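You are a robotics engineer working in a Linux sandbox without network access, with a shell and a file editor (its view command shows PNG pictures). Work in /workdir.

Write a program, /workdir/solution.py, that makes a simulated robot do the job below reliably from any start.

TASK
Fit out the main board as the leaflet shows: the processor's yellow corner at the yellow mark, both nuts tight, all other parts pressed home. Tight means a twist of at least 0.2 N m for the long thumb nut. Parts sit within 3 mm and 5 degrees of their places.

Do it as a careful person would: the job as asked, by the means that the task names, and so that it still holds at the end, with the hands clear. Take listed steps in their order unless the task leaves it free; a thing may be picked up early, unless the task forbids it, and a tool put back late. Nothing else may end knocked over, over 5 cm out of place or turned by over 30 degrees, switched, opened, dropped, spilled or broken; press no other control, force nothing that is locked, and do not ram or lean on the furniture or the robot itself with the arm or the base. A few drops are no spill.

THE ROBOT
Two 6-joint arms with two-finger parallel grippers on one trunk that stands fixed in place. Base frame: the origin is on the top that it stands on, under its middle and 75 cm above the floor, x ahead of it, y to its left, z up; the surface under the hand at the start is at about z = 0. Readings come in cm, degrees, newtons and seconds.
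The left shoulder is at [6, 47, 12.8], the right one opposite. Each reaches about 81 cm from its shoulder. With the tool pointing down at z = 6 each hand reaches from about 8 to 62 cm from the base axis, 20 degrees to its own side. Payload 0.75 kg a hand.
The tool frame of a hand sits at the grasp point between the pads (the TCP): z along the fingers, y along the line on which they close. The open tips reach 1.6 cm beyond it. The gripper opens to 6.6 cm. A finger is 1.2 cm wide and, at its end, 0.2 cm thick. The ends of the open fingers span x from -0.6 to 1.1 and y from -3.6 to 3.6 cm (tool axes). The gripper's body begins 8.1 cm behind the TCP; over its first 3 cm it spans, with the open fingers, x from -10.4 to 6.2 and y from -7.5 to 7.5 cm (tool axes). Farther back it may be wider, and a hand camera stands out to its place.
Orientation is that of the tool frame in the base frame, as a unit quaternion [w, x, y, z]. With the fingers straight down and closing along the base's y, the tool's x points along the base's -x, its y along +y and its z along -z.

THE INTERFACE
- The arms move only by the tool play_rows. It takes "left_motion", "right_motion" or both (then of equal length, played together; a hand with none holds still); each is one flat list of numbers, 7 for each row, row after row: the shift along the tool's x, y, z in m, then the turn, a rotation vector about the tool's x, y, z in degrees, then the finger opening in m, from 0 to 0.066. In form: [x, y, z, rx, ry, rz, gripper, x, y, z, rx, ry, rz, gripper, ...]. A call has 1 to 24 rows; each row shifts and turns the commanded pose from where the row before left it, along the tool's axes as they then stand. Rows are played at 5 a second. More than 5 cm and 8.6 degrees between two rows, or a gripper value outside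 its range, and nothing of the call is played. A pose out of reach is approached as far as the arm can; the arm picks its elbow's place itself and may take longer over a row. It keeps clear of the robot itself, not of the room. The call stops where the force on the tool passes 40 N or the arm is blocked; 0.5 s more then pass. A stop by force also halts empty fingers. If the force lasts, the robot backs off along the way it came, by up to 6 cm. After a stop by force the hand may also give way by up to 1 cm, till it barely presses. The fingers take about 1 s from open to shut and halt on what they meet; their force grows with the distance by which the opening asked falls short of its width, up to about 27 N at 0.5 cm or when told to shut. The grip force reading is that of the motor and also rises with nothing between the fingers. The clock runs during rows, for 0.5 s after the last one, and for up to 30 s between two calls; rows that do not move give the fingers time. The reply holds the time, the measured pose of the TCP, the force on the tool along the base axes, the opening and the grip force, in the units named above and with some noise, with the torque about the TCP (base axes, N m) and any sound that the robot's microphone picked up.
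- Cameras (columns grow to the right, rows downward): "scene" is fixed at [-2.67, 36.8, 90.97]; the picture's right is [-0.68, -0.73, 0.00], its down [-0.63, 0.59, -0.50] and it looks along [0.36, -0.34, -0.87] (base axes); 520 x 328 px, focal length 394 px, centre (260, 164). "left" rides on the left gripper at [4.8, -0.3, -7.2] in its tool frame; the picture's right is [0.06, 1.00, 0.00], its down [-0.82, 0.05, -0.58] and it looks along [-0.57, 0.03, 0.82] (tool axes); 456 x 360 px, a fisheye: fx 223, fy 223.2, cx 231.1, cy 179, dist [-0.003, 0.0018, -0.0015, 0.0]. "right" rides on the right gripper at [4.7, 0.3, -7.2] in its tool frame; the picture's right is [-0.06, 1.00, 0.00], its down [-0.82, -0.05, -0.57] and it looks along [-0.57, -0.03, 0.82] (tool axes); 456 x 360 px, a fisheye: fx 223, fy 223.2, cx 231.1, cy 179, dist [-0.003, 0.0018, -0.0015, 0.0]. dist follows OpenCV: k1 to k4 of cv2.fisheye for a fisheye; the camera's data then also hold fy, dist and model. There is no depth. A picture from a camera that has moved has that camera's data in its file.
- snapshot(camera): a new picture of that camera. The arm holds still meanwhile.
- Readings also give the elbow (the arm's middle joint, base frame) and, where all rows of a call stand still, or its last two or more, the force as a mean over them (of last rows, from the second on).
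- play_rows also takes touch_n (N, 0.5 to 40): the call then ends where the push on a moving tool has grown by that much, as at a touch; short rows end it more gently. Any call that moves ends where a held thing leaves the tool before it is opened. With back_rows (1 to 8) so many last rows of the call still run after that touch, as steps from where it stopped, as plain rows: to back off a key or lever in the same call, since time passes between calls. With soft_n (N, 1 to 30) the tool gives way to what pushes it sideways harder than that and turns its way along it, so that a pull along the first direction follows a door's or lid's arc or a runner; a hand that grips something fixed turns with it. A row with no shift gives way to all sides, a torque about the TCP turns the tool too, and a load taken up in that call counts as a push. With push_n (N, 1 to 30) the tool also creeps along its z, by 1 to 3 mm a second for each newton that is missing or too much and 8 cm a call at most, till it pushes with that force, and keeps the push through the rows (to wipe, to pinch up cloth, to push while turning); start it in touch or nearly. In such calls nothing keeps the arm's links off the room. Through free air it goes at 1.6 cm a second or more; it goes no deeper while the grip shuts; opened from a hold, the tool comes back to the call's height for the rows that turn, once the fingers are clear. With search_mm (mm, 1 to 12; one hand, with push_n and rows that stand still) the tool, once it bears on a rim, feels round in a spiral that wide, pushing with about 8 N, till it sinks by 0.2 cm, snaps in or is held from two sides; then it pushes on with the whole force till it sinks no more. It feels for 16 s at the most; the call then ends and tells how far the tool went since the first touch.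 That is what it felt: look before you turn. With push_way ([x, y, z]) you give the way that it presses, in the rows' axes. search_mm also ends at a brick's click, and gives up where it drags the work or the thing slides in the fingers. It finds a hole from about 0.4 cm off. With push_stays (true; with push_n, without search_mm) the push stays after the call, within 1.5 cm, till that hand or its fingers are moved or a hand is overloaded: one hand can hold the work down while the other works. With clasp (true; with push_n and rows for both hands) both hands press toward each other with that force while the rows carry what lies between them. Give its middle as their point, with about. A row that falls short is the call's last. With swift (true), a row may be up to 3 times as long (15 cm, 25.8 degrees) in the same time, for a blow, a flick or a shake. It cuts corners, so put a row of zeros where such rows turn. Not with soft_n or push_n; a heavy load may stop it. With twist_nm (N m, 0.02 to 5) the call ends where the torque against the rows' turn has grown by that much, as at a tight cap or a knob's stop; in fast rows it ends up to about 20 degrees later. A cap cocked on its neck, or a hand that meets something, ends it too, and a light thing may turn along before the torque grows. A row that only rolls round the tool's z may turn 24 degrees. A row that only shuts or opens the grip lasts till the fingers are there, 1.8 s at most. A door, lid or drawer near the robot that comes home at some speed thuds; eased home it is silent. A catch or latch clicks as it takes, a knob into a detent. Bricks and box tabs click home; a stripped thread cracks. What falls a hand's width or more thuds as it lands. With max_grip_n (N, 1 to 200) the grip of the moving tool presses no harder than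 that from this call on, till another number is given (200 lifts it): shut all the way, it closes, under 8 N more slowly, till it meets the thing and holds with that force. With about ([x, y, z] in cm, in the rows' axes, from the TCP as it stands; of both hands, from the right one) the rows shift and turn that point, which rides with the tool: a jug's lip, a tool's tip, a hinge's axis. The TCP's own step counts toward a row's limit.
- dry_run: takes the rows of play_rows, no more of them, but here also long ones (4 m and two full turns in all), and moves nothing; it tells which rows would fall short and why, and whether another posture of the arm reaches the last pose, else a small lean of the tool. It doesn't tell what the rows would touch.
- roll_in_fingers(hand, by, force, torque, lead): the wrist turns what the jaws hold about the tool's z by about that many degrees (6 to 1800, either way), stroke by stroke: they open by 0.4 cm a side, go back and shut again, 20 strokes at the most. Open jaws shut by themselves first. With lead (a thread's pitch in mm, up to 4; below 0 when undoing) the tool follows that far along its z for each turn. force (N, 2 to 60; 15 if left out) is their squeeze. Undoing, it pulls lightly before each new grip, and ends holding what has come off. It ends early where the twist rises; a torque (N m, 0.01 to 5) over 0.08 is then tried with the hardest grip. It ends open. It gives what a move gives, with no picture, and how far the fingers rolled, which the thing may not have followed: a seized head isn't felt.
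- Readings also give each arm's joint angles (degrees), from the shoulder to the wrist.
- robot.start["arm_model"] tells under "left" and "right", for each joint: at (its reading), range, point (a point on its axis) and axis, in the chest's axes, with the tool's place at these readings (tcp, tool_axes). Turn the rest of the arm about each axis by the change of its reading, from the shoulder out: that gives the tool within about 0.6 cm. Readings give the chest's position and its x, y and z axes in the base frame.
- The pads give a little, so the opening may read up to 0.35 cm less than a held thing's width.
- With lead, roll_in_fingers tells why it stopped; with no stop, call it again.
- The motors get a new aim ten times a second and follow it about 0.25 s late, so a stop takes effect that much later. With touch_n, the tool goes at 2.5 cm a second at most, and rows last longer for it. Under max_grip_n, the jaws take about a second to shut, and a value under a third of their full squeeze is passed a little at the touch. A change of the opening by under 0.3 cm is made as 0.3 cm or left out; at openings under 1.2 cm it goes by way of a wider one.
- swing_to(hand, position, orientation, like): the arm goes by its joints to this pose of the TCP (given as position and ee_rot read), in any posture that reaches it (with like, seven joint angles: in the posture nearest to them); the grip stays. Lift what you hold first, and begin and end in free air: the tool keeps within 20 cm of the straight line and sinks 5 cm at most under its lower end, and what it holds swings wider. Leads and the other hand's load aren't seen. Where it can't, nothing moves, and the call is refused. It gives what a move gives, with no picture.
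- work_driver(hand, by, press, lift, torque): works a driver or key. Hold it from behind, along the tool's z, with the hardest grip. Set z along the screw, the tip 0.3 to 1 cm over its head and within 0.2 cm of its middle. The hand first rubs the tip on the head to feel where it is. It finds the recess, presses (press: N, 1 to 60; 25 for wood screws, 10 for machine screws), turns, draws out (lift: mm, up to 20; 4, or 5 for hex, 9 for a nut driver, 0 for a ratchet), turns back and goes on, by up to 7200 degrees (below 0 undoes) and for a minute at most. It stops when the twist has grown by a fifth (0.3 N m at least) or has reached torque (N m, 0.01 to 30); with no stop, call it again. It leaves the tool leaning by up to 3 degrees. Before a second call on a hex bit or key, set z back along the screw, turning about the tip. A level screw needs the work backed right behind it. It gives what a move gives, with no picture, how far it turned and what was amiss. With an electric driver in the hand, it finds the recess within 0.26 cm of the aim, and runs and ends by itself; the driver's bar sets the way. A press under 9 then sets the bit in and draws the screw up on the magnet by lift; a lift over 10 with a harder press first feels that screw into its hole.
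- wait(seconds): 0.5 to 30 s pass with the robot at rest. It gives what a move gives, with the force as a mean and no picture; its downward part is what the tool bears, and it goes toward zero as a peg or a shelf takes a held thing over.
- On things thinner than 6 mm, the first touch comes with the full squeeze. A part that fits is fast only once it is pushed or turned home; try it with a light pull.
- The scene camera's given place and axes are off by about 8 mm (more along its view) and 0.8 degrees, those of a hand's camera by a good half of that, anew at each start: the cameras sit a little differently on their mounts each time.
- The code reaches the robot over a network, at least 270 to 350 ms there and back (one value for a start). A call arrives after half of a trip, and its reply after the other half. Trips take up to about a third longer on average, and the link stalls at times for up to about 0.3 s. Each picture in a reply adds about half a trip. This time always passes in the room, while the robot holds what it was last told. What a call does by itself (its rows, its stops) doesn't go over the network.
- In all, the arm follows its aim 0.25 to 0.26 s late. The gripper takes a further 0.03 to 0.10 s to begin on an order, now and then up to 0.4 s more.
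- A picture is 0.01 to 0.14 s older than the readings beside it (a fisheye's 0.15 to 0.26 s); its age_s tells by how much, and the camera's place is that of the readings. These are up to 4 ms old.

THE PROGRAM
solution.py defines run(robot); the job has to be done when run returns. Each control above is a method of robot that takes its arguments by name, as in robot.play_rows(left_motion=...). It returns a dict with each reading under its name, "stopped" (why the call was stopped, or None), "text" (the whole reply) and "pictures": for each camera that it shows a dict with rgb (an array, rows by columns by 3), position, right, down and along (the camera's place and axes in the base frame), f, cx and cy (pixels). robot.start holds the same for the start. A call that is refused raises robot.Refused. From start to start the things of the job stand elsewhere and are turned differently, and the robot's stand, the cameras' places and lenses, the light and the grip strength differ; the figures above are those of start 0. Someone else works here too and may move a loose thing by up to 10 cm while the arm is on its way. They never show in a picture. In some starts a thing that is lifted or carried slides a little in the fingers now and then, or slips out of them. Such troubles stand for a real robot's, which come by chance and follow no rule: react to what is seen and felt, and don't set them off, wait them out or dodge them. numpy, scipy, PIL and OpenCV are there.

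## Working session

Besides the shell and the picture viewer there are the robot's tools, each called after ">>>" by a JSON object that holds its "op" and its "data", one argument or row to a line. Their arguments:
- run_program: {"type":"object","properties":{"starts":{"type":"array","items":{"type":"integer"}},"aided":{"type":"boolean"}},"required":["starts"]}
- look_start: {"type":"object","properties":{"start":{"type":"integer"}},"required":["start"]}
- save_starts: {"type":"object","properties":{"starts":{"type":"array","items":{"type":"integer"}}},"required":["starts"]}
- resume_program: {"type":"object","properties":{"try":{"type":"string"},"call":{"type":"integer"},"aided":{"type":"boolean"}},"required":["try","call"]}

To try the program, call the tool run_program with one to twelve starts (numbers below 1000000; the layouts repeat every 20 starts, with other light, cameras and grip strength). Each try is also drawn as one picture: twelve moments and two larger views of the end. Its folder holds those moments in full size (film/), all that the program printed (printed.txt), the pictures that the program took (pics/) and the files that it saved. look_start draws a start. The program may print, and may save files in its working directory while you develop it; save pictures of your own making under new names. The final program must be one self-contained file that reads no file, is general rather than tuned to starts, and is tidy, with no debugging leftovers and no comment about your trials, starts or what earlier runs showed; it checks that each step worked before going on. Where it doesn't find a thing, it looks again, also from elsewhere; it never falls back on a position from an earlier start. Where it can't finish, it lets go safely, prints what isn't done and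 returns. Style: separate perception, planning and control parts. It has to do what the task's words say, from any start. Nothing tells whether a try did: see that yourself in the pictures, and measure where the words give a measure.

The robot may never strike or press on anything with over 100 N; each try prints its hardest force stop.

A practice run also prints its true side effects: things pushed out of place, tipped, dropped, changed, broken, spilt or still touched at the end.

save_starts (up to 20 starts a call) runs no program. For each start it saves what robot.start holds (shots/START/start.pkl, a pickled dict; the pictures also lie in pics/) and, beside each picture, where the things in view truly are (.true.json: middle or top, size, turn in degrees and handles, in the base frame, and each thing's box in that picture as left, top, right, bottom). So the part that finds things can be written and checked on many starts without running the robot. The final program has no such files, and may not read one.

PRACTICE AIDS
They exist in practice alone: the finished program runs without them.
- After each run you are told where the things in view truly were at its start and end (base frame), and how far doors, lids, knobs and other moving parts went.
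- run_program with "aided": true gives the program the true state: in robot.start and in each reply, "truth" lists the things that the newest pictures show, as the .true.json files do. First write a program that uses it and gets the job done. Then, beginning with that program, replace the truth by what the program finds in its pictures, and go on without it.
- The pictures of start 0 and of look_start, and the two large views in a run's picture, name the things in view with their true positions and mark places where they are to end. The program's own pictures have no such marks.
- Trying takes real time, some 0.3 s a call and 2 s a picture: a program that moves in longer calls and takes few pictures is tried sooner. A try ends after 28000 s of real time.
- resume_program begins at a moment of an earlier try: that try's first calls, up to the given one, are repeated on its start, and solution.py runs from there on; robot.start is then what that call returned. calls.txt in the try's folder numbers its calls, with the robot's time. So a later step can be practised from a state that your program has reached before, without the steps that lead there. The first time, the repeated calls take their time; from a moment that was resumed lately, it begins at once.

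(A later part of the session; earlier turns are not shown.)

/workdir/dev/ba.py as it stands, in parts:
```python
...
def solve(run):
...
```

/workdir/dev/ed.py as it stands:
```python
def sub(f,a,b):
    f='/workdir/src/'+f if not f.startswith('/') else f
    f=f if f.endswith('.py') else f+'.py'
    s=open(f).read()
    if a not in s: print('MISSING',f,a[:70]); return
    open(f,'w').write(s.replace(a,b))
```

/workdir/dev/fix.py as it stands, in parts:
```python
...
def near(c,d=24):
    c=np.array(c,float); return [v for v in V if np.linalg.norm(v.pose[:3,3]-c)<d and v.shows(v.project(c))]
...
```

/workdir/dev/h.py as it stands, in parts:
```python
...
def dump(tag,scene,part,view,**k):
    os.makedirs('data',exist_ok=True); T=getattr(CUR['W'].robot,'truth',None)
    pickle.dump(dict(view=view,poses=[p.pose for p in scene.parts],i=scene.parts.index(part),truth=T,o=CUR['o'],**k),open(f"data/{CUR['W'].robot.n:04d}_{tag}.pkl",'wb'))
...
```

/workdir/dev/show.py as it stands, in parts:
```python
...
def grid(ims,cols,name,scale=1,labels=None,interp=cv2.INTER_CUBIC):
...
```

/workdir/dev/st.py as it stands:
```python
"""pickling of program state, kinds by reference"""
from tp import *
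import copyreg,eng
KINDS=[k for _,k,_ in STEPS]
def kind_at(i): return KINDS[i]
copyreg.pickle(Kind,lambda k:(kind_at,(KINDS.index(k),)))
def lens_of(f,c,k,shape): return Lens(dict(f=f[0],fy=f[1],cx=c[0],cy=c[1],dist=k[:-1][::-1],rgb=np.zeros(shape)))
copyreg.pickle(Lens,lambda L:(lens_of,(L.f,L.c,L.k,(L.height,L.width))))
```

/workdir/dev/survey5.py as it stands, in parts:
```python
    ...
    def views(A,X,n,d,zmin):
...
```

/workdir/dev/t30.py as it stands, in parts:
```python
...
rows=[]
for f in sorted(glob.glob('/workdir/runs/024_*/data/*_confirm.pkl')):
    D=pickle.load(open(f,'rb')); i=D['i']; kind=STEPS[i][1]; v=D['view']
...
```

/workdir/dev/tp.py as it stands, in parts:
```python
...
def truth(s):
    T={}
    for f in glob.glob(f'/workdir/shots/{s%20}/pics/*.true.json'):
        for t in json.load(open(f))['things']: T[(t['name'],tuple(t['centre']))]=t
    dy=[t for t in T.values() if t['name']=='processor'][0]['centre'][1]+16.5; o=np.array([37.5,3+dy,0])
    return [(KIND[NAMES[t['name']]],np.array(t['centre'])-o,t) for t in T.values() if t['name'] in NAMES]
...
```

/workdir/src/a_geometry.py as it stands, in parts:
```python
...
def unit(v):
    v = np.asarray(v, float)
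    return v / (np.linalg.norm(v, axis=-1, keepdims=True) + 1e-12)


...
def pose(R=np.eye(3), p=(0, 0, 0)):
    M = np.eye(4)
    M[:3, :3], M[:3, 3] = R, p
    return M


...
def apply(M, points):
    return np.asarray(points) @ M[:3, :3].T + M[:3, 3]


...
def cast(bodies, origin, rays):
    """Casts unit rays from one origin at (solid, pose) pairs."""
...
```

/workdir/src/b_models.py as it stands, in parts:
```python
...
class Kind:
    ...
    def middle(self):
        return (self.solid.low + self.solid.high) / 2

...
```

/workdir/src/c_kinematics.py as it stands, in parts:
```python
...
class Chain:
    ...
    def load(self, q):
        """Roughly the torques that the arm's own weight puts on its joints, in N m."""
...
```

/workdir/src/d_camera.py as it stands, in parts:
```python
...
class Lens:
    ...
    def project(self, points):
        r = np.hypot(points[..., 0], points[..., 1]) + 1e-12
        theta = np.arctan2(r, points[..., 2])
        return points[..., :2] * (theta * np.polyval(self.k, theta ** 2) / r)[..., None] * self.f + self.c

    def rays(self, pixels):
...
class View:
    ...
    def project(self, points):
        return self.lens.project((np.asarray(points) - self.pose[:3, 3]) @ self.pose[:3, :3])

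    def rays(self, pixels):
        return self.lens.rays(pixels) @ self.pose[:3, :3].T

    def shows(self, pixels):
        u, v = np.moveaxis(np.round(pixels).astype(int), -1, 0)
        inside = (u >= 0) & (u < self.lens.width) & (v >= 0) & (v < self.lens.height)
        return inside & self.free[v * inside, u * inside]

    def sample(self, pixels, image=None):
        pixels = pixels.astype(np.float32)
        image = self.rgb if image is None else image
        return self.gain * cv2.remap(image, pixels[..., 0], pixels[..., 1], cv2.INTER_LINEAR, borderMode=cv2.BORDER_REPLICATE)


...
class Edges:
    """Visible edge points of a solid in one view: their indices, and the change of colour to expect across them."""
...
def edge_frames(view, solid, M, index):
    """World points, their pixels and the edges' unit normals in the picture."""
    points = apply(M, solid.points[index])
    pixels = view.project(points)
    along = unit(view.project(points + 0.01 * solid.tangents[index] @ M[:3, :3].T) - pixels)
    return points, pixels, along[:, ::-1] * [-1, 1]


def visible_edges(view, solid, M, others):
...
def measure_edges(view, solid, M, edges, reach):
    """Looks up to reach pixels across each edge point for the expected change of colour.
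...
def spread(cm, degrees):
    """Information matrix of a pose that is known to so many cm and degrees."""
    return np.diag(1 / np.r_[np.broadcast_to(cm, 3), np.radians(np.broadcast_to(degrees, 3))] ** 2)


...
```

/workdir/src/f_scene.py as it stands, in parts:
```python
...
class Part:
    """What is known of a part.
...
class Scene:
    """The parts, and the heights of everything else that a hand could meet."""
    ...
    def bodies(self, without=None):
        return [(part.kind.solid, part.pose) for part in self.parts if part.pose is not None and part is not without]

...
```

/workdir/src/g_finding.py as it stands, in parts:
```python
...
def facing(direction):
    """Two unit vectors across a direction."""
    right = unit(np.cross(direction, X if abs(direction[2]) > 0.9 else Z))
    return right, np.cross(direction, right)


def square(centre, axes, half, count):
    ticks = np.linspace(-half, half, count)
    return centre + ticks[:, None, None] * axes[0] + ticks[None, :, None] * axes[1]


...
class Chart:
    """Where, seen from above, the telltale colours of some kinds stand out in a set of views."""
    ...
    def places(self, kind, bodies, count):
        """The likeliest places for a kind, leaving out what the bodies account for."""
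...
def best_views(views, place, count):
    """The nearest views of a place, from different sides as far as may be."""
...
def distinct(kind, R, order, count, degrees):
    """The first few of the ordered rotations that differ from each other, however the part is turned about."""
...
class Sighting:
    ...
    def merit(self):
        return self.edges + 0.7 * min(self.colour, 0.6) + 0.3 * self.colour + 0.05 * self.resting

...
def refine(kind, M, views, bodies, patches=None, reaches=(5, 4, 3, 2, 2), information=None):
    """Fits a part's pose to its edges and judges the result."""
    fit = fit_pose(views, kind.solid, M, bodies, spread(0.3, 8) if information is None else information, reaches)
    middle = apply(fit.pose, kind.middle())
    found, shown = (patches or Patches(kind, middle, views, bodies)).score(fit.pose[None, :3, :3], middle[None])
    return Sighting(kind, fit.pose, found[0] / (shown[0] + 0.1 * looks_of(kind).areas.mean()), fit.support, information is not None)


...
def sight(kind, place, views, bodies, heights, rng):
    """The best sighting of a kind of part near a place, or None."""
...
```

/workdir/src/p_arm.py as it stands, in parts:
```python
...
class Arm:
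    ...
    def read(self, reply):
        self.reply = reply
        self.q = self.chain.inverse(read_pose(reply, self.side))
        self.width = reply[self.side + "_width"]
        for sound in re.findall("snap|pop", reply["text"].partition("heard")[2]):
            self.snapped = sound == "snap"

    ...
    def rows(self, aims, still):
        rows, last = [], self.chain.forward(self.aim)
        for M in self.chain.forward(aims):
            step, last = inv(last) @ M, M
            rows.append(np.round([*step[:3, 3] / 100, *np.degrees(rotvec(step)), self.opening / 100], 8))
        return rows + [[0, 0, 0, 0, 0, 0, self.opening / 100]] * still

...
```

View /workdir/v/a.png

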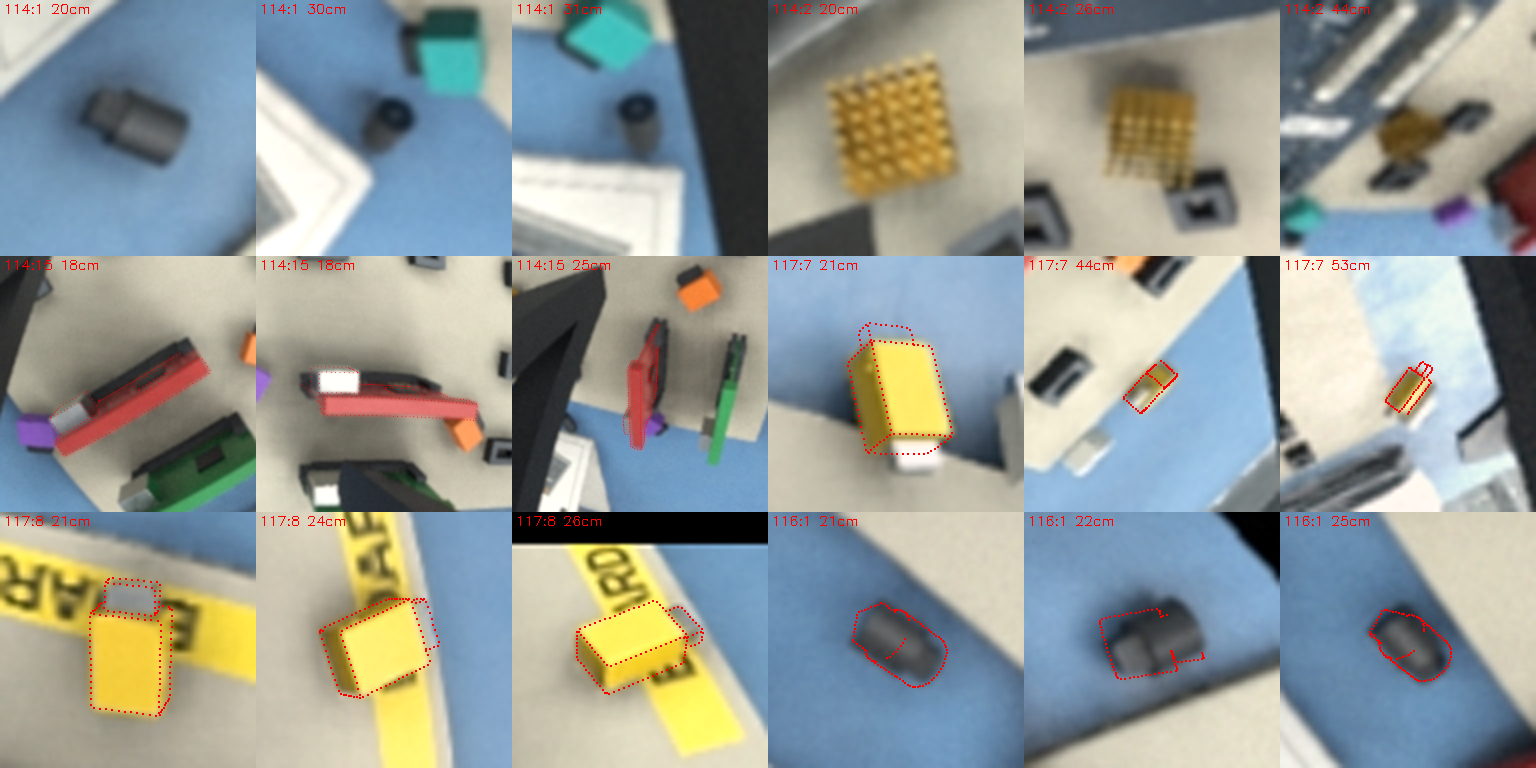

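```bash
cd /workdir/dev
cat > ph.py <<'E'
from h import *
class Canvas:
    """The part of a view round one place, to be compared with drawings of a part in front of the known bodies."""
    def __init__(self, view, place, half, bodies, blur=1.1):
        self.eye = view.pose[:3, 3]
        distance = np.linalg.norm(place - self.eye)
        pixel = distance / view.lens.f[0]
        self.count = int(np.clip(2.4 * half / pixel, 32, 80))
        step = 2 * half / (self.count - 1)
        points = square(place, facing(unit(place - self.eye)), half, self.count)
        pixels = view.project(points)
        self.rays, self.step = unit(points - self.eye).reshape(-1, 3), step
        self.free = view.shows(pixels).ravel()
        soft = cv2.GaussianBlur(view.rgb.astype(np.float32), (0, 0), max(0.3, 0.6 * step / pixel))
        self.seen = view.sample(pixels, soft).reshape(-1, 3)[self.free] @ TONES.T
        self.blur = np.hypot(blur * pixel / step, 0.6)
        self.behind = cast(bodies, self.eye, self.rays)
        self.ramps = np.indices((self.count,) * 2).reshape(2, -1).T / self.count - 0.5
        self.area = step ** 2
    def soften(self, layers, sigma):
        n = self.count
        return cv2.GaussianBlur(layers.reshape(n, n, -1).astype(np.float32), (0, 0), sigma).reshape(n * n, -1)
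    def misfits(self, solid=None, M=None):
        behind = self.behind
        hits = cast([(solid, M)] if solid else [], self.eye, self.rays)
        own = (hits.body == 0) & (hits.depth < behind.depth + 0.4)
        colour, normal = np.where(own[:, None], hits.colour, behind.colour), np.where(own[:, None], hits.normal, behind.normal)
        base = colour * (0.7 + 0.3 * normal[:, 2:3]) @ TONES.T
        tone = colour @ TONES.T
        shade = np.hstack([self.soften(own, s / self.step) for s in (0.2, 0.55)]) * ~own[:, None]
        columns, spreads = [tone * (~own * k)[:, None] for k in (*self.ramps.T, *shade.T, normal[:, 2] - 1)], [0.3, 0.3, 0.8, 0.8, 0.3]
        key = colour @ [1, 256, 65536] * np.where(own, -1, 1)
        for k in np.unique(key):
            on = key == k
            if on.sum() < 6: continue
            columns += [tone * on[:, None], on[:, None] * TONES.sum(1)]; spreads += [0.3, 25]
            if k < 0:
                columns += [tone * (on * n)[:, None] for n in (normal - normal[on].mean(0)).T]; spreads += [0.35] * 3
        A = self.soften(np.stack(columns + [base], 2).reshape(len(own), -1), self.blur).reshape(len(own), 3, -1)[self.free]
        r, A = self.seen - A[..., -1], A[..., :-1]
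        prior = ((np.abs(A).sum(1) > 1e-2 * np.abs(A).max((0, 1))).sum(0) * PRIOR + 1) / np.array(spreads) ** 2
        w = np.ones(len(r))
        for _ in range(3):
            Aw = (A * w[:, None, None]).reshape(-1, A.shape[2])
            x = np.linalg.solve(Aw.T @ A.reshape(-1, A.shape[2]) + np.diag(prior), Aw.T @ r.ravel())
            e = ((r - A @ x) ** 2).sum(1); w = 1 / (1 + e / 4)
        self.pred = (self.seen - (r - A @ x)) @ np.linalg.inv(TONES).T
        return (4 * np.log1p(e / 4).sum() + prior @ x ** 2) * self.area
PRIOR=0.3
TONES = OPPONENT / np.array([[9.0], [6], [7]])
def rivals(kind, M):
    body = max(kind.solid.pieces, key=lambda p: np.ptp(p.corners, axis=0).prod())
    size = np.ptp(body.corners, axis=0)
    R = SQUARE_TURNS[(np.abs(np.abs(SQUARE_TURNS) @ size - size) < 0.25).all(1)]
    order = np.argsort(-np.trace(R, axis1=1, axis2=2))
    return [M @ pose(R[k], body.centre - R[k] @ body.centre) for k in distinct(kind, R, order, 8, 25)[1:]]
E
cat > t34.py <<'E'
import os,sys; os.chdir('/tmp'); sys.path.insert(0,'/workdir/dev')
from ph import *
import glob,collections
R=collections.defaultdict(list); t0=time.time(); tp=0
for f in sorted(glob.glob('/workdir/runs/02[45]_start*/views.pkl'))[int(sys.argv[1])::2]:
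    s=int(f.split('start')[1].split('/')[0]); V=pickle.load(open(f,'rb')); P=pickle.load(open(f'found_{s}.pkl','rb'))
    for i,M in enumerate(P):
        if M is None or i in (0,9,12,13,14): continue
        kind=STEPS[i][1]; c=apply(M,kind.middle()); vs=[v for v in best_views(V,c,4) if np.linalg.norm(v.pose[:3,3]-c)<36]
        B=[(KIT,np.eye(4))]+[(STEPS[j][1].solid,N) for j,N in enumerate(P) if N is not None and j!=i]+GROUND
        H=[refine(kind,N,vs,B,reaches=(3,2,2),information=spread(0.1,3)) for N in [M]+rivals(kind,M)]; t=time.time()
        C=[Canvas(v,c,looks_of(kind).radius+0.8,B) for v in vs]; a=looks_of(kind).areas.mean()
        m=np.array([np.mean([k.misfits(kind.solid,h.pose) for k in C]) for h in H])/a; e=np.mean([k.misfits() for k in C])/a; tp+=time.time()-t
        R[NAME[kind]].append((s,i,H[0].merit()-max(h.merit() for h in H[1:]),m[1:].min()-m[0],e-m[0]))
pickle.dump(dict(R),open(f'r34_{sys.argv[1]}.pkl','wb')); print(time.time()-t0,tp)
E
cat > t34s.py <<'E'
import pickle,numpy as np
A,B=(pickle.load(open(f'/tmp/r34_{k}.pkl','rb')) for k in (0,1))
for k in A:
    r=np.array(A[k]+B[k]); print(k[:8].ljust(8),'merit',np.sort(r[:,2])[[0,1,2,len(r)//2]].round(2),'photo',np.sort(r[:,3])[[0,1,2,len(r)//2]].round(2),'gain',np.sort(r[:,4])[[0,1,len(r)//2]].round(1),'worst',r[r[:,3].argmin(),:2],r[r[:,2].argmin(),:2])
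E
(timeout 570 python3 t34.py 0 2>&1 | tail -4 & timeout 570 python3 t34.py 1 2>&1 | tail -4; wait); python3 t34s.py
```

```text
23.79854702949524 11.806469917297363
24.08775782585144 12.152424097061157
beeper   merit [0.13 0.15 0.19 0.41] photo [0.62 1.83 2.14 4.14] gain [11.9 12.3 15.5] worst [116.   1.] [116.   1.]
chipset  merit [0.14 0.2  0.21 0.34] photo [0.96 1.48 2.01 2.92] gain [ 9.8 10.6 11.9] worst [3. 2.] [100.   2.]
teal mod merit [0.2  0.2  0.23 0.36] photo [2.02 2.36 2.63 3.65] gain [10.3 12.8 16.6] worst [12.  3.] [116.   3.]
purple m merit [0.25 0.26 0.28 0.41] photo [0.96 2.44 2.52 3.33] gain [12.5 14.3 16.9] worst [116.   4.] [7. 4.]
orange m merit [0.14 0.19 0.2  0.35] photo [1.78 2.83 2.94 3.61] gain [13.4 14.7 18.1] worst [108.   5.] [10.  5.]
white pl merit [-0.03  0.18  0.18  0.26] photo [-0.01  1.4   1.58  2.1 ] gain [ 0.6  8.4 13.6] worst [116.   6.] [116.   6.]
yellow p merit [-0.1   0.06  0.07  0.25] photo [-2.22  0.76  1.12  2.58] gain [ 6.9  9.1 16.8] worst [117.   7.] [117.   7.]
nut      merit [0.57 0.69 0.71 0.86] photo [5.31 5.33 5.39 7.45] gain [ 7.1  7.6 11.7] worst [109.  10.] [ 7. 11.]
red card merit [0.11 0.12 0.14 0.18] photo [1.35 1.8  1.88 4.84] gain [ 6.5  7.9 18.1] worst [117.  15.] [117.  15.]
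green ca merit [0.15 0.17 0.17 0.24] photo [0.85 1.53 2.29 3.45] gain [ 5.9  7.2 15.3] worst [116.  16.] [104.  16.]
```

```bash
cd /workdir/dev; python3 - <<'E'
s=open('ph.py').read()
s=s.replace("""        return (4 * np.log1p(e / 4).sum() + prior @ x ** 2) * self.area""","""        self.map = 4 * np.log1p(e / 4); self.own = own; self.cost = prior @ x ** 2
        return (4 * np.log1p(e / 4).sum() + prior @ x ** 2) * self.area""")
s+='''
def feats(kind,M,vs,B):
    c=apply(M,kind.middle()); out=[]; w=[]
    for v in vs:
        C=Canvas(v,c,looks_of(kind).radius+0.8,B)
        if C.free.sum()<50: continue
        e=C.misfits(); em,ec=C.map,C.cost; m=C.misfits(kind.solid,M); own=C.own[C.free]; near=(C.soften(C.own,0.25/C.step)[:,0]>0.05)[C.free]; n=own.sum()
        if n<10: continue
        out.append([(e-m)/C.area/n,(C.map[near].sum()+C.cost)/near.sum(),C.map[near&~own].mean() if (near&~own).any() else 0,1-(C.map[near].sum()+C.cost)/(em[near].sum()+ec)]); w.append(n*C.area/np.linalg.norm(c-C.eye)**2)
    return np.average(out,0,w) if out else np.zeros(4)
'''
open('ph.py','w').write(s)
E
cat > t35.py <<'E'
import os,sys; os.chdir('/tmp'); sys.path.insert(0,'/workdir/dev')
from ph import *
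import glob
R=[]
for f in sorted(glob.glob('/workdir/runs/02[45]_start*/views.pkl'))[int(sys.argv[1])::2]:
    s=int(f.split('start')[1].split('/')[0]); V=pickle.load(open(f,'rb')); P=pickle.load(open(f'found_{s}.pkl','rb')); T=truth(s)
    W,n,x=pickle.load(open(glob.glob(f[:-9]+'cp_[0s].pkl')[0],'rb')); S=W.scene; S.floor=Scene().floor
    S.parts=[Part(k) for _,k,_ in STEPS]; chart=Chart(S,V,list(NAME)); H=cv2.erode(S.floor,np.ones((3,3))); B=[(KIT,np.eye(4))]+GROUND
    for kind in NAME:
        for place in chart.places(kind,[],3):
            g=sight(kind,place,V,B,H,W.rng)
            if g is None: continue
            c=apply(g.pose,kind.middle()); d=min([np.linalg.norm(c-cc) for kk,cc,_ in T if kk is kind]+[np.linalg.norm(c-apply(N,kind.middle())) for N,(_,kk,_) in zip(P,STEPS) if kk is kind and N is not None]+[99])
            vs=best_views(V,c,4); R.append((s,NAME[kind],d,g.edges,g.colour,*feats(kind,g.pose,vs,B),g.pose))
pickle.dump(R,open(f'r35_{sys.argv[1]}.pkl','wb'))
E
cat > t36.py <<'E'
import os,sys; os.chdir('/tmp'); sys.path.insert(0,'/workdir/dev')
from ph import *
import glob,collections
by=collections.defaultdict(list)
for f in sorted(glob.glob('/workdir/runs/024_*/data/*_confirm.pkl')):
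    D=pickle.load(open(f,'rb')); i=D['i']; kind=STEPS[i][1]; v=D['view']
    bodies=[(KIT,np.eye(4))]+[(STEPS[j][1].solid,M) for j,M in enumerate(D['poses']) if M is not None and j!=i]+GROUND
    s=refine(kind,D['poses'][i],[v],bodies,reaches=(6,4,3,2),information=spread(0.1,2.5))
    by[NAME[kind]].append((*feats(kind,s.pose,[v],bodies),s.edges,f.split('/')[-3][9:]+'/'+f[-15:-12]))
for k,L in by.items(): L.sort(key=lambda r:r[3]); print(k[:7].ljust(7),' | '.join('%.1f %.1f %.1f %.2f e%.2f %s'%r for r in L[:4]).replace('0.','.'))
E
(timeout 570 python3 t35.py 0 2>&1 | tail -4 & timeout 570 python3 t35.py 1 2>&1 | tail -4; wait); python3 t36.py 2>&1 | tail -15
cat > t35s.py <<'E'
import pickle,numpy as np
R=sum((pickle.load(open(f'/tmp/r35_{k}.pkl','rb')) for k in (0,1)),[])
for k in dict.fromkeys(r[1] for r in R):
    A=np.array([r[2:9] for r in R if r[1]==k]); t,f=A[A[:,0]<0.35],A[A[:,0]>1.5]
    print(k[:7].ljust(7),len(t),len(f),' '.join(f"{n} {np.sort(t[:,j]*sg)[0]*sg:.2f},{np.median(t[:,j]):.2f}/{np.sort(f[:,j]*sg)[-1]*sg:.2f}" for n,j,sg in (('edge',1,1),('col',2,1),('gain',3,1),('left',4,-1),('share',6,1))).replace('0.','.')) if len(t) and len(f) else 0
E
python3 t35s.py
```

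```text
process 5.1 4.3 2.4 .42 e.81 2/047 | 6.4 4.1 2.8 .50 e.88 10/044 | 7.4 4.5 2.1 .51 e.78 12/046 | 6.9 3.8 2.4 .51 e.92 1/046
beeper  12.0 4.2 4.1 .52 e.18 7/182 | 14.7 5.1 5.0 .53 e.69 3/063 | 15.4 4.5 5.0 .57 e.73 7/065 | 15.5 4.0 4.6 .60 e.70 7/189
chipset -14.4 11.0 3.1 -3.38 e.01 12/123 | 4.0 1.3 5.4 .18 e.25 3/125 | 9.5 6.6 4.6 .45 e.35 7/248 | 9.5 5.8 2.9 .46 e.29 1/089
teal mo 9.8 4.3 3.2 .55 e.49 1/118 | 13.1 4.7 3.9 .60 e.93 2/134 | 17.1 4.8 5.1 .64 e.90 1/134 | 16.4 4.2 3.3 .66 e.92 2/136
purple  13.0 5.3 4.8 .58 e.86 3/192 | 15.2 5.4 6.6 .58 e.66 10/146 | 15.6 3.5 3.5 .69 e.75 2/172 | 16.0 3.8 3.7 .69 e.70 7/332
orange  12.5 6.1 4.2 .52 e.64 7/351 | 15.0 5.5 4.4 .60 e.80 2/202 | 15.9 5.4 4.6 .62 e.92 10/181 | 15.2 3.6 3.0 .71 e.69 10/179
white p 3.8 7.5 7.1 .22 e.31 2/300 | 5.1 7.1 6.7 .23 e.68 2/493 | 5.5 5.5 4.8 .34 e.34 3/256 | 7.9 4.7 4.6 .46 e.55 2/430
yellow  -12.3 11.3 4.1 -1.17 e.00 7/459 | 5.6 7.5 5.4 .28 e.64 3/305 | 12.8 6.3 3.8 .51 e.74 7/425 | 15.4 5.6 4.5 .60 e.60 7/465
heat si 6.1 5.0 4.2 .46 e.79 3/345 | 5.6 4.3 5.1 .49 e.69 7/543 | 7.5 5.1 5.2 .49 e.90 10/301 | 8.6 3.8 3.9 .60 e.78 10/284
nut     -8.3 14.0 7.8 -.59 e.15 3/486 | 12.6 7.2 4.3 .49 e.98 3/370 | 1.3 4.2 2.4 .60 e.70 3/455 | 12.9 4.0 1.3 .62 e.50 3/357
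fan     13.0 2.7 1.5 .75 e.75 3/616
memory  2.1 5.9 4.7 .58 e1.00 3/637 | 15.5 5.0 4.8 .60 e.98 3/668
red car 15.4 6.2 4.4 .62 e.79 3/717
green c 13.7 4.2 4.0 .64 e.71 3/765
beeper  4 50 edge .70,.73/.39 col .48,.53/.82 gain 15.69,15.81/15.99 left 3.11,2.45/6.31 share .67,.72/.44
chipset 14 40 edge .19,.42/.29 col .39,.55/.46 gain 9.30,11.37/8.94 left 6.29,4.47/5.71 share .42,.60/.48
teal mo 23 1 edge .33,.69/.19 col .51,.60/.09 gain 1.39,15.14/-2.54 left 3.63,2.77/14.82 share .65,.74/-.09
orange  18 36 edge .59,.80/.61 col .38,.52/.34 gain 12.68,16.06/12.56 left 7.35,3.64/7.56 share .53,.71/.44
white p 8 46 edge .53,.60/.41 col .42,.58/.76 gain 8.76,14.07/8.50 left 5.92,3.32/5.13 share .58,.69/.39
yellow  22 32 edge .57,.74/.44 col .31,.56/.58 gain 1.49,16.30/15.12 left 8.20,4.26/6.37 share .50,.67/.49
heat si 34 17 edge .30,.63/.47 col .32,.49/.67 gain 3.77,8.00/7.69 left 5.05,3.44/4.67 share .30,.59/.43
nut     33 21 edge .46,.57/.40 col .43,.67/.56 gain 5.18,11.78/15.05 left 6.72,4.42/5.75 share .24,.60/.52
fan     18 36 edge .67,.76/.45 col .41,.57/.66 gain 13.32,14.73/8.60 left 3.99,3.36/4.62 share .67,.72/.52
memory  29 4 edge .37,.69/.50 col .37,.46/.40 gain 8.66,11.42/7.73 left 7.44,5.38/6.27 share .47,.55/.43
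red car 37 1 edge .40,.76/.10 col .39,.64/.29 gain 1.66,14.84/4.55 left 6.22,4.24/9.83 share .54,.73/.21
green c 34 2 edge .41,.63/.26 col .33,.61/.55 gain 7.56,13.28/8.35 left 7.76,3.56/7.47 share .44,.74/.43
```

```bash
cd /workdir/dev; cat > t37.py <<'E'
import os,sys; os.chdir('/tmp'); sys.path.insert(0,'/workdir/dev')
from ph import *
ims=[]
for a in sys.argv[1:]:
    s,n=a.split('/'); D=pickle.load(open(f'/workdir/runs/024_start{s}/data/{int(n):04d}_confirm.pkl','rb')); i=D['i']; kind=STEPS[i][1]; v=D['view']
    B=[(KIT,np.eye(4))]+[(STEPS[j][1].solid,M) for j,M in enumerate(D['poses']) if M is not None and j!=i]+GROUND
    g=refine(kind,D['poses'][i],[v],B,reaches=(6,4,3,2),information=spread(0.1,2.5)); C=Canvas(v,apply(g.pose,kind.middle()),looks_of(kind).radius+0.8,B)
    def im(x):
        o=np.zeros((C.count**2,3)); o[C.free]=x; return cv2.resize(np.clip(o.reshape(C.count,C.count,3),0,255).astype(np.uint8),(170,170),interpolation=cv2.INTER_NEAREST)
    e=C.misfits(); ims+=[im(C.seen@np.linalg.inv(TONES).T),im(C.pred)]; c0=C.cost; m=C.misfits(kind.solid,g.pose); ims+=[im(C.pred),im(C.map[:,None]*[20,20,20])]; print(a,e,m,c0,C.cost)
grid(ims,8,'a',labels=['']*99)
E
python3 t37.py 3/455 3/637 3/125 7/182 2/430 7/543
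```

```text
3/455 143.82140518725734 79.38846918495183 1024.9611085880356 1488.7082383585364
3/637 869.3948458185921 637.8416136552163 1156.5442500658814 1420.4230841721903
3/125 185.26395346630878 158.27446330587262 2236.2756196287687 6768.768486262053
7/182 61.061434741571205 36.408050845070186 1491.0997713098275 1653.6938378693787
2/430 153.63982387618557 122.7684782384085 1702.1426463213193 1667.5130102895337
7/543 1025.621324795899 733.3388929310397 2203.9807664262567 1661.4430842914824
```

View /workdir/v/a.png

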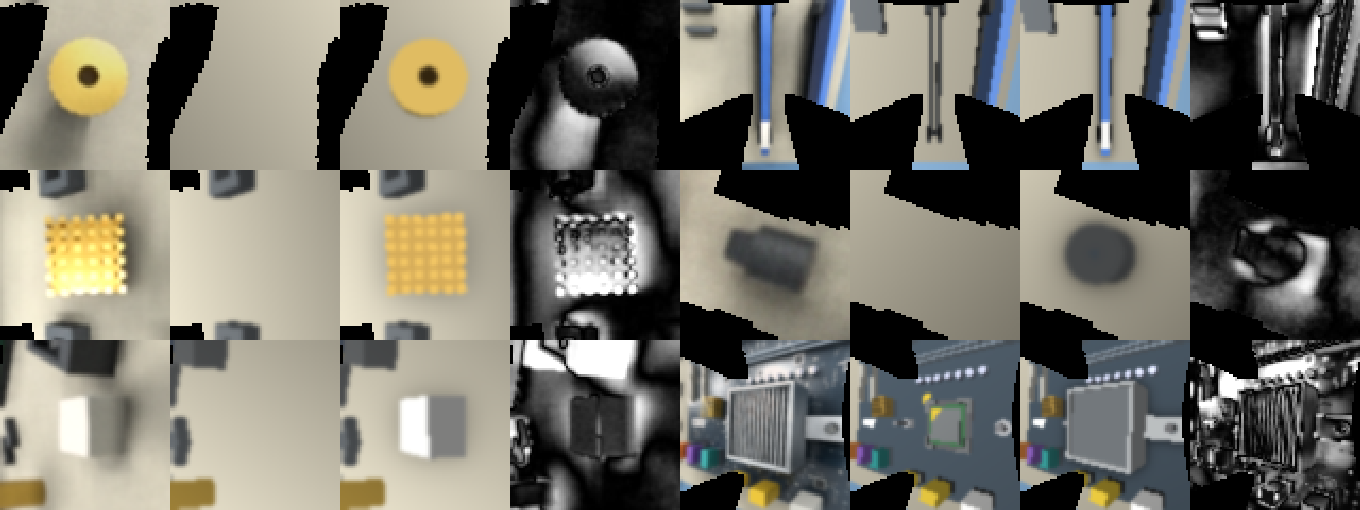

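```bash
cd /workdir/dev; cat > t38.py <<'E'
import os,sys; os.chdir('/tmp'); sys.path.insert(0,'/workdir/dev')
from ph import *
import glob
R=pickle.load(open(f'r35_{sys.argv[1]}.pkl','rb')); K={v:k for k,v in NAME.items()}; B=[(KIT,np.eye(4))]+GROUND; out=[]; last=None
for r in R:
    if r[0]!=last: V=pickle.load(open(glob.glob(f'/workdir/runs/02[45]_start{r[0]}/views.pkl')[0],'rb')); last=r[0]
    kind,M=K[r[1]],r[-1]; c=apply(M,kind.middle()); rows=[]
    for v in best_views(V,c,5):
        e=visible_edges(v,kind.solid,M,B)
        if not len(e.index): continue
        pts,px,nr=edge_frames(v,kind.solid,M,e.index); own=cast([(kind.solid,M)]+B,v.pose[:3,3],v.rays(np.vstack([px-0.7*nr,px+0.7*nr]))).body.reshape(2,-1)==0
        _,_,off,w=measure_edges(v,kind.solid,M,e,2)
        rows.append(np.c_[off,w,~own.all(0),np.full(len(w),np.linalg.norm(v.pose[:3,3]-c))])
    out.append((r[:-1],np.vstack(rows) if rows else np.zeros((0,4))))
pickle.dump(out,open(f'r38_{sys.argv[1]}.pkl','wb'))
E
(python3 t38.py 0 2>&1 | tail -4 & python3 t38.py 1 2>&1 | tail -4; wait)
cat > t38s.py <<'E'
import pickle,numpy as np
R=sum((pickle.load(open(f'/tmp/r38_{k}.pkl','rb')) for k in (0,1)),[])
def sup(E,k,cap,tol,p):
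    if not len(E): return 0
    off,w,o,d=E.T; u=np.where(o>0,1,min(1,cap*o.sum()/max(1,(1-o).sum())))*(20/d)**p
    return (u*np.minimum(k*w,1)*(abs(off)<tol)).sum()/max(u.sum(),8)
for k,cap,tol,p,a in [(2,99,1,0,1),(2,.5,1,0,1),(4,.5,1,0,1),(4,.5,.7,0,1),(4,.5,.7,2,1),(4,.25,.7,2,1),(8,.5,.6,2,1),(4,.5,.7,2,1.5),(4,.5,.7,2,2),(4,.5,.5,2,1.5)]:
    S=np.array([(sup(E,k,cap,tol,p)+a*r[8])*2/(1+a) for r,E in R]); d=np.array([r[2] for r,E in R]); N=np.array([r[1] for r,E in R]); t,f=d<0.2,d>1.5
    print((k,cap,tol,p,a),'true',np.quantile(S[t],[0,.02,.1,.5]).round(2),'false',np.quantile(S[f],[.9,.98,1]).round(2),' '.join(f"{n[:3]} {S[t&(N==n)].min():.2f}/{S[f&(N==n)].max():.2f}" for n in ('chipset cooler','orange module','white plug','nut','heat sink')))
E
python3 t38s.py
```

```text
(2, 99, 1, 0, 1) true [0.73 0.84 1.05 1.36] false [0.82 0.95 0.99] chi 0.73/0.61 ora 1.28/0.85 whi 1.12/0.72 nut 0.90/0.72 hea 0.75/0.82
(2, 0.5, 1, 0, 1) true [0.72 0.83 1.06 1.34] false [0.81 0.95 0.99] chi 0.76/0.69 ora 1.28/0.85 whi 1.12/0.72 nut 0.90/0.72 hea 0.72/0.79
(4, 0.5, 1, 0, 1) true [0.77 0.87 1.15 1.42] false [0.86 0.98 1.04] chi 0.87/0.73 ora 1.37/0.95 whi 1.17/0.74 nut 1.00/0.80 hea 0.77/0.82
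(4, 0.5, 0.7, 0, 1) true [0.72 0.82 1.06 1.34] false [0.8  0.93 0.96] chi 0.79/0.67 ora 1.31/0.86 whi 1.13/0.67 nut 0.96/0.71 hea 0.72/0.75
(4, 0.5, 0.7, 2, 1) true [0.7  0.82 1.1  1.37] false [0.81 0.91 0.99] chi 0.79/0.66 ora 1.30/0.81 whi 1.13/0.73 nut 0.92/0.71 hea 0.70/0.78
(4, 0.25, 0.7, 2, 1) true [0.68 0.82 1.08 1.36] false [0.81 0.89 0.98] chi 0.79/0.68 ora 1.27/0.84 whi 1.08/0.74 nut 0.91/0.70 hea 0.68/0.76
(8, 0.5, 0.6, 2, 1) true [0.67 0.81 1.09 1.35] false [0.8  0.9  0.96] chi 0.80/0.65 ora 1.28/0.78 whi 1.12/0.72 nut 0.91/0.71 hea 0.67/0.78
(4, 0.5, 0.7, 2, 1.5) true [0.71 0.81 1.11 1.38] false [0.82 0.94 1.  ] chi 0.80/0.72 ora 1.31/0.81 whi 1.14/0.71 nut 0.83/0.77 hea 0.71/0.80
(4, 0.5, 0.7, 2, 2) true [0.72 0.81 1.1  1.38] false [0.84 0.96 1.03] chi 0.81/0.76 ora 1.30/0.82 whi 1.14/0.69 nut 0.77/0.81 hea 0.72/0.81
(4, 0.5, 0.5, 2, 1.5) true [0.63 0.75 1.02 1.3 ] false [0.8  0.9  0.96] chi 0.73/0.68 ora 1.19/0.74 whi 1.10/0.67 nut 0.78/0.74 hea 0.63/0.75
```

```bash
cd /workdir/dev; cat ed.py; python3 - <<'E'
from ed import sub
sub('d_camera','''    index: np.ndarray
    contrast: np.ndarray
''','''    index: np.ndarray
    contrast: np.ndarray
    outer: np.ndarray
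''')
sub('d_camera','''their indices, and the change of colour to expect across them."""''','''their indices, the change of colour to expect across them, which are on its outline."""''')
sub('d_camera','return Edges(index[seen], contrast[seen])','return Edges(index[seen], contrast[seen], ~own.all(0)[seen])')
sub('d_camera','''        support = (np.minimum(2 * weights, 1) * (np.abs(offsets - J @ step) < 1)).sum() / max(count, 10)
''','''        outer = np.concatenate([e.outer for e in edges])
        say = np.where(outer, 1, min(1, 0.5 * (outer.sum() + 1) / ((~outer).sum() + 1))) if outline else np.ones(count)
        support = say @ (np.minimum((2 + 2 * outline) * weights, 1) * (np.abs(offsets - J @ step) < 1)) / max(say.sum(), 10)
''')
sub('d_camera','reaches=(6, 4, 3, 2, 2), prior=None):\n    """Refines the pose M of a solid, which stands among the other bodies, from its edges in the views."""\n','reaches=(6, 4, 3, 2, 2), prior=None):\n    """Refines the pose M of a solid, which stands among the other bodies, from its edges in the views."""\n    outline = solid is not KIT\n')
E
grep -n "Edges(\|fit_pose\|\.support" ../src/e_calibration.py; sed -n '/^def locate_camera/,/^def read_pose/p' ../src/e_calibration.py
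```

```text
def sub(f,a,b):
    f='/workdir/src/'+f if not f.startswith('/') else f
    f=f if f.endswith('.py') else f+'.py'
    s=open(f).read()
    if a not in s: print('MISSING',f,a[:70]); return
    open(f,'w').write(s.replace(a,b))
158:        fit = fit_pose([view], solid, start, others, information, reaches, prior=eye)
159:        if best is None or fit.support > best.support:
161:        if best.support > 0.6:
164:    return Fit(inv(best.pose) @ guess, lever.T @ best.information @ lever, best.support, best.count)
196:        if fit.support > 0.45:
215:        fit, calibration.stand = max(found, key=lambda f: f[0].support)
216:        return fit.support > 0.5 and fit.count > 300
223:        view.located = fit.support > 0.45 and fit.count > 150
def locate_camera(view, solid, covariance, others):
    """Fits the camera's pose to the edges of a solid at the origin, starting from the view's pose and its covariance."""
    guess, eye = view.pose, np.eye(4)
    lever = np.eye(6)
    lever[:3, 3:] = np.cross(guess[:3, 3], np.eye(3)).T
    information = np.linalg.inv(lever @ covariance @ lever.T)
    blur = view.lens.f[0] * np.sqrt(np.trace(covariance[:3, :3]) / guess[2, 3] ** 2 + np.trace(covariance[3:, 3:]))
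    starts, reaches = [eye], (4, 2.5, 2)
    if blur > 5:
        edges = visible_edges(view, solid, eye, others)
        if len(edges.index) < 50:
            return Fit(guess, np.zeros((6, 6)), 0.0, 0)
        middle = view.project(solid.points[edges.index].mean(0))
        starts = [shift(guess[:3, 3]) @ pose(between(view.rays(middle), view.rays(middle + s))) @ shift(-guess[:3, 3])
                  for s in best_shifts(view, solid, eye, edges, min(2.5 * blur, 45), 2)]
        reaches = (14, 10, 10, 7, 7, 5, 4, 3, 2, 2) if blur > 12 else (7, 5, 4, 3, 2, 2)
    best = None
    for start in starts:
        fit = fit_pose([view], solid, start, others, information, reaches, prior=eye)
        if best is None or fit.support > best.support:
            best = fit
        if best.support > 0.6:
            break
    back = np.linalg.inv(lever)
    return Fit(inv(best.pose) @ guess, lever.T @ best.information @ lever, best.support, best.count)


def read_pose(reply, side):
```

```bash
cd /workdir; wc -l src/*.py dev/*.py | tail -80
```

```text
   171 src/d_camera.py
   251 src/e_calibration.py
   114 src/f_scene.py
   284 src/g_finding.py
   118 src/h_tracking.py
   110 src/j_room.py
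    84 src/k_grasps.py
   186 src/l_plan.py
   113 src/p_arm.py
   163 src/q_worker.py
   122 src/r_skills.py
   169 src/s_fitting.py
    73 src/t_job.py
    70 dev/ba.py
   106 dev/base.py
    41 dev/boardfit.py
    62 dev/cal.py
     7 dev/census.py
     6 dev/ed.py
    71 dev/eng.py
    28 dev/exp1.py
    26 dev/fing.py
    35 dev/fix.py
    19 dev/fix2.py
     3 dev/fix3.py
    17 dev/fr.py
    19 dev/fr2.py
     8 dev/full.py
   119 dev/h.py
    39 dev/kfit.py
    26 dev/kfit2.py
    13 dev/mk.py
   299 dev/p1.py
    12 dev/p2.py
   290 dev/p3.py
     5 dev/p4.py
    51 dev/parts.py
    67 dev/ph.py
    10 dev/pick_shots.py
    19 dev/redo.py
     5 dev/sheet.py
    20 dev/show.py
     8 dev/st.py
    66 dev/survey5.py
     6 dev/t1.py
     9 dev/t10.py
    17 dev/t11.py
     8 dev/t12.py
    17 dev/t2.py
    13 dev/t20.py
    10 dev/t21.py
    22 dev/t22.py
     7 dev/t23.py
    19 dev/t24.py
     8 dev/t25.py
    11 dev/t26.py
     9 dev/t3.py
    16 dev/t30.py
    14 dev/t31.py
    22 dev/t32.py
    11 dev/t33.py
    15 dev/t34.py
     4 dev/t34s.py
    15 dev/t35.py
     5 dev/t35s.py
    10 dev/t36.py
    11 dev/t37.py
    15 dev/t38.py
     9 dev/t38s.py
    11 dev/t4.py
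     3 dev/t5.py
    23 dev/t6.py
    16 dev/t7.py
    19 dev/t8.py
     2 dev/t9.py
    25 dev/tc.py
    16 dev/tf.py
    26 dev/tp.py
    14 dev/tpl.py
  4462 total
```

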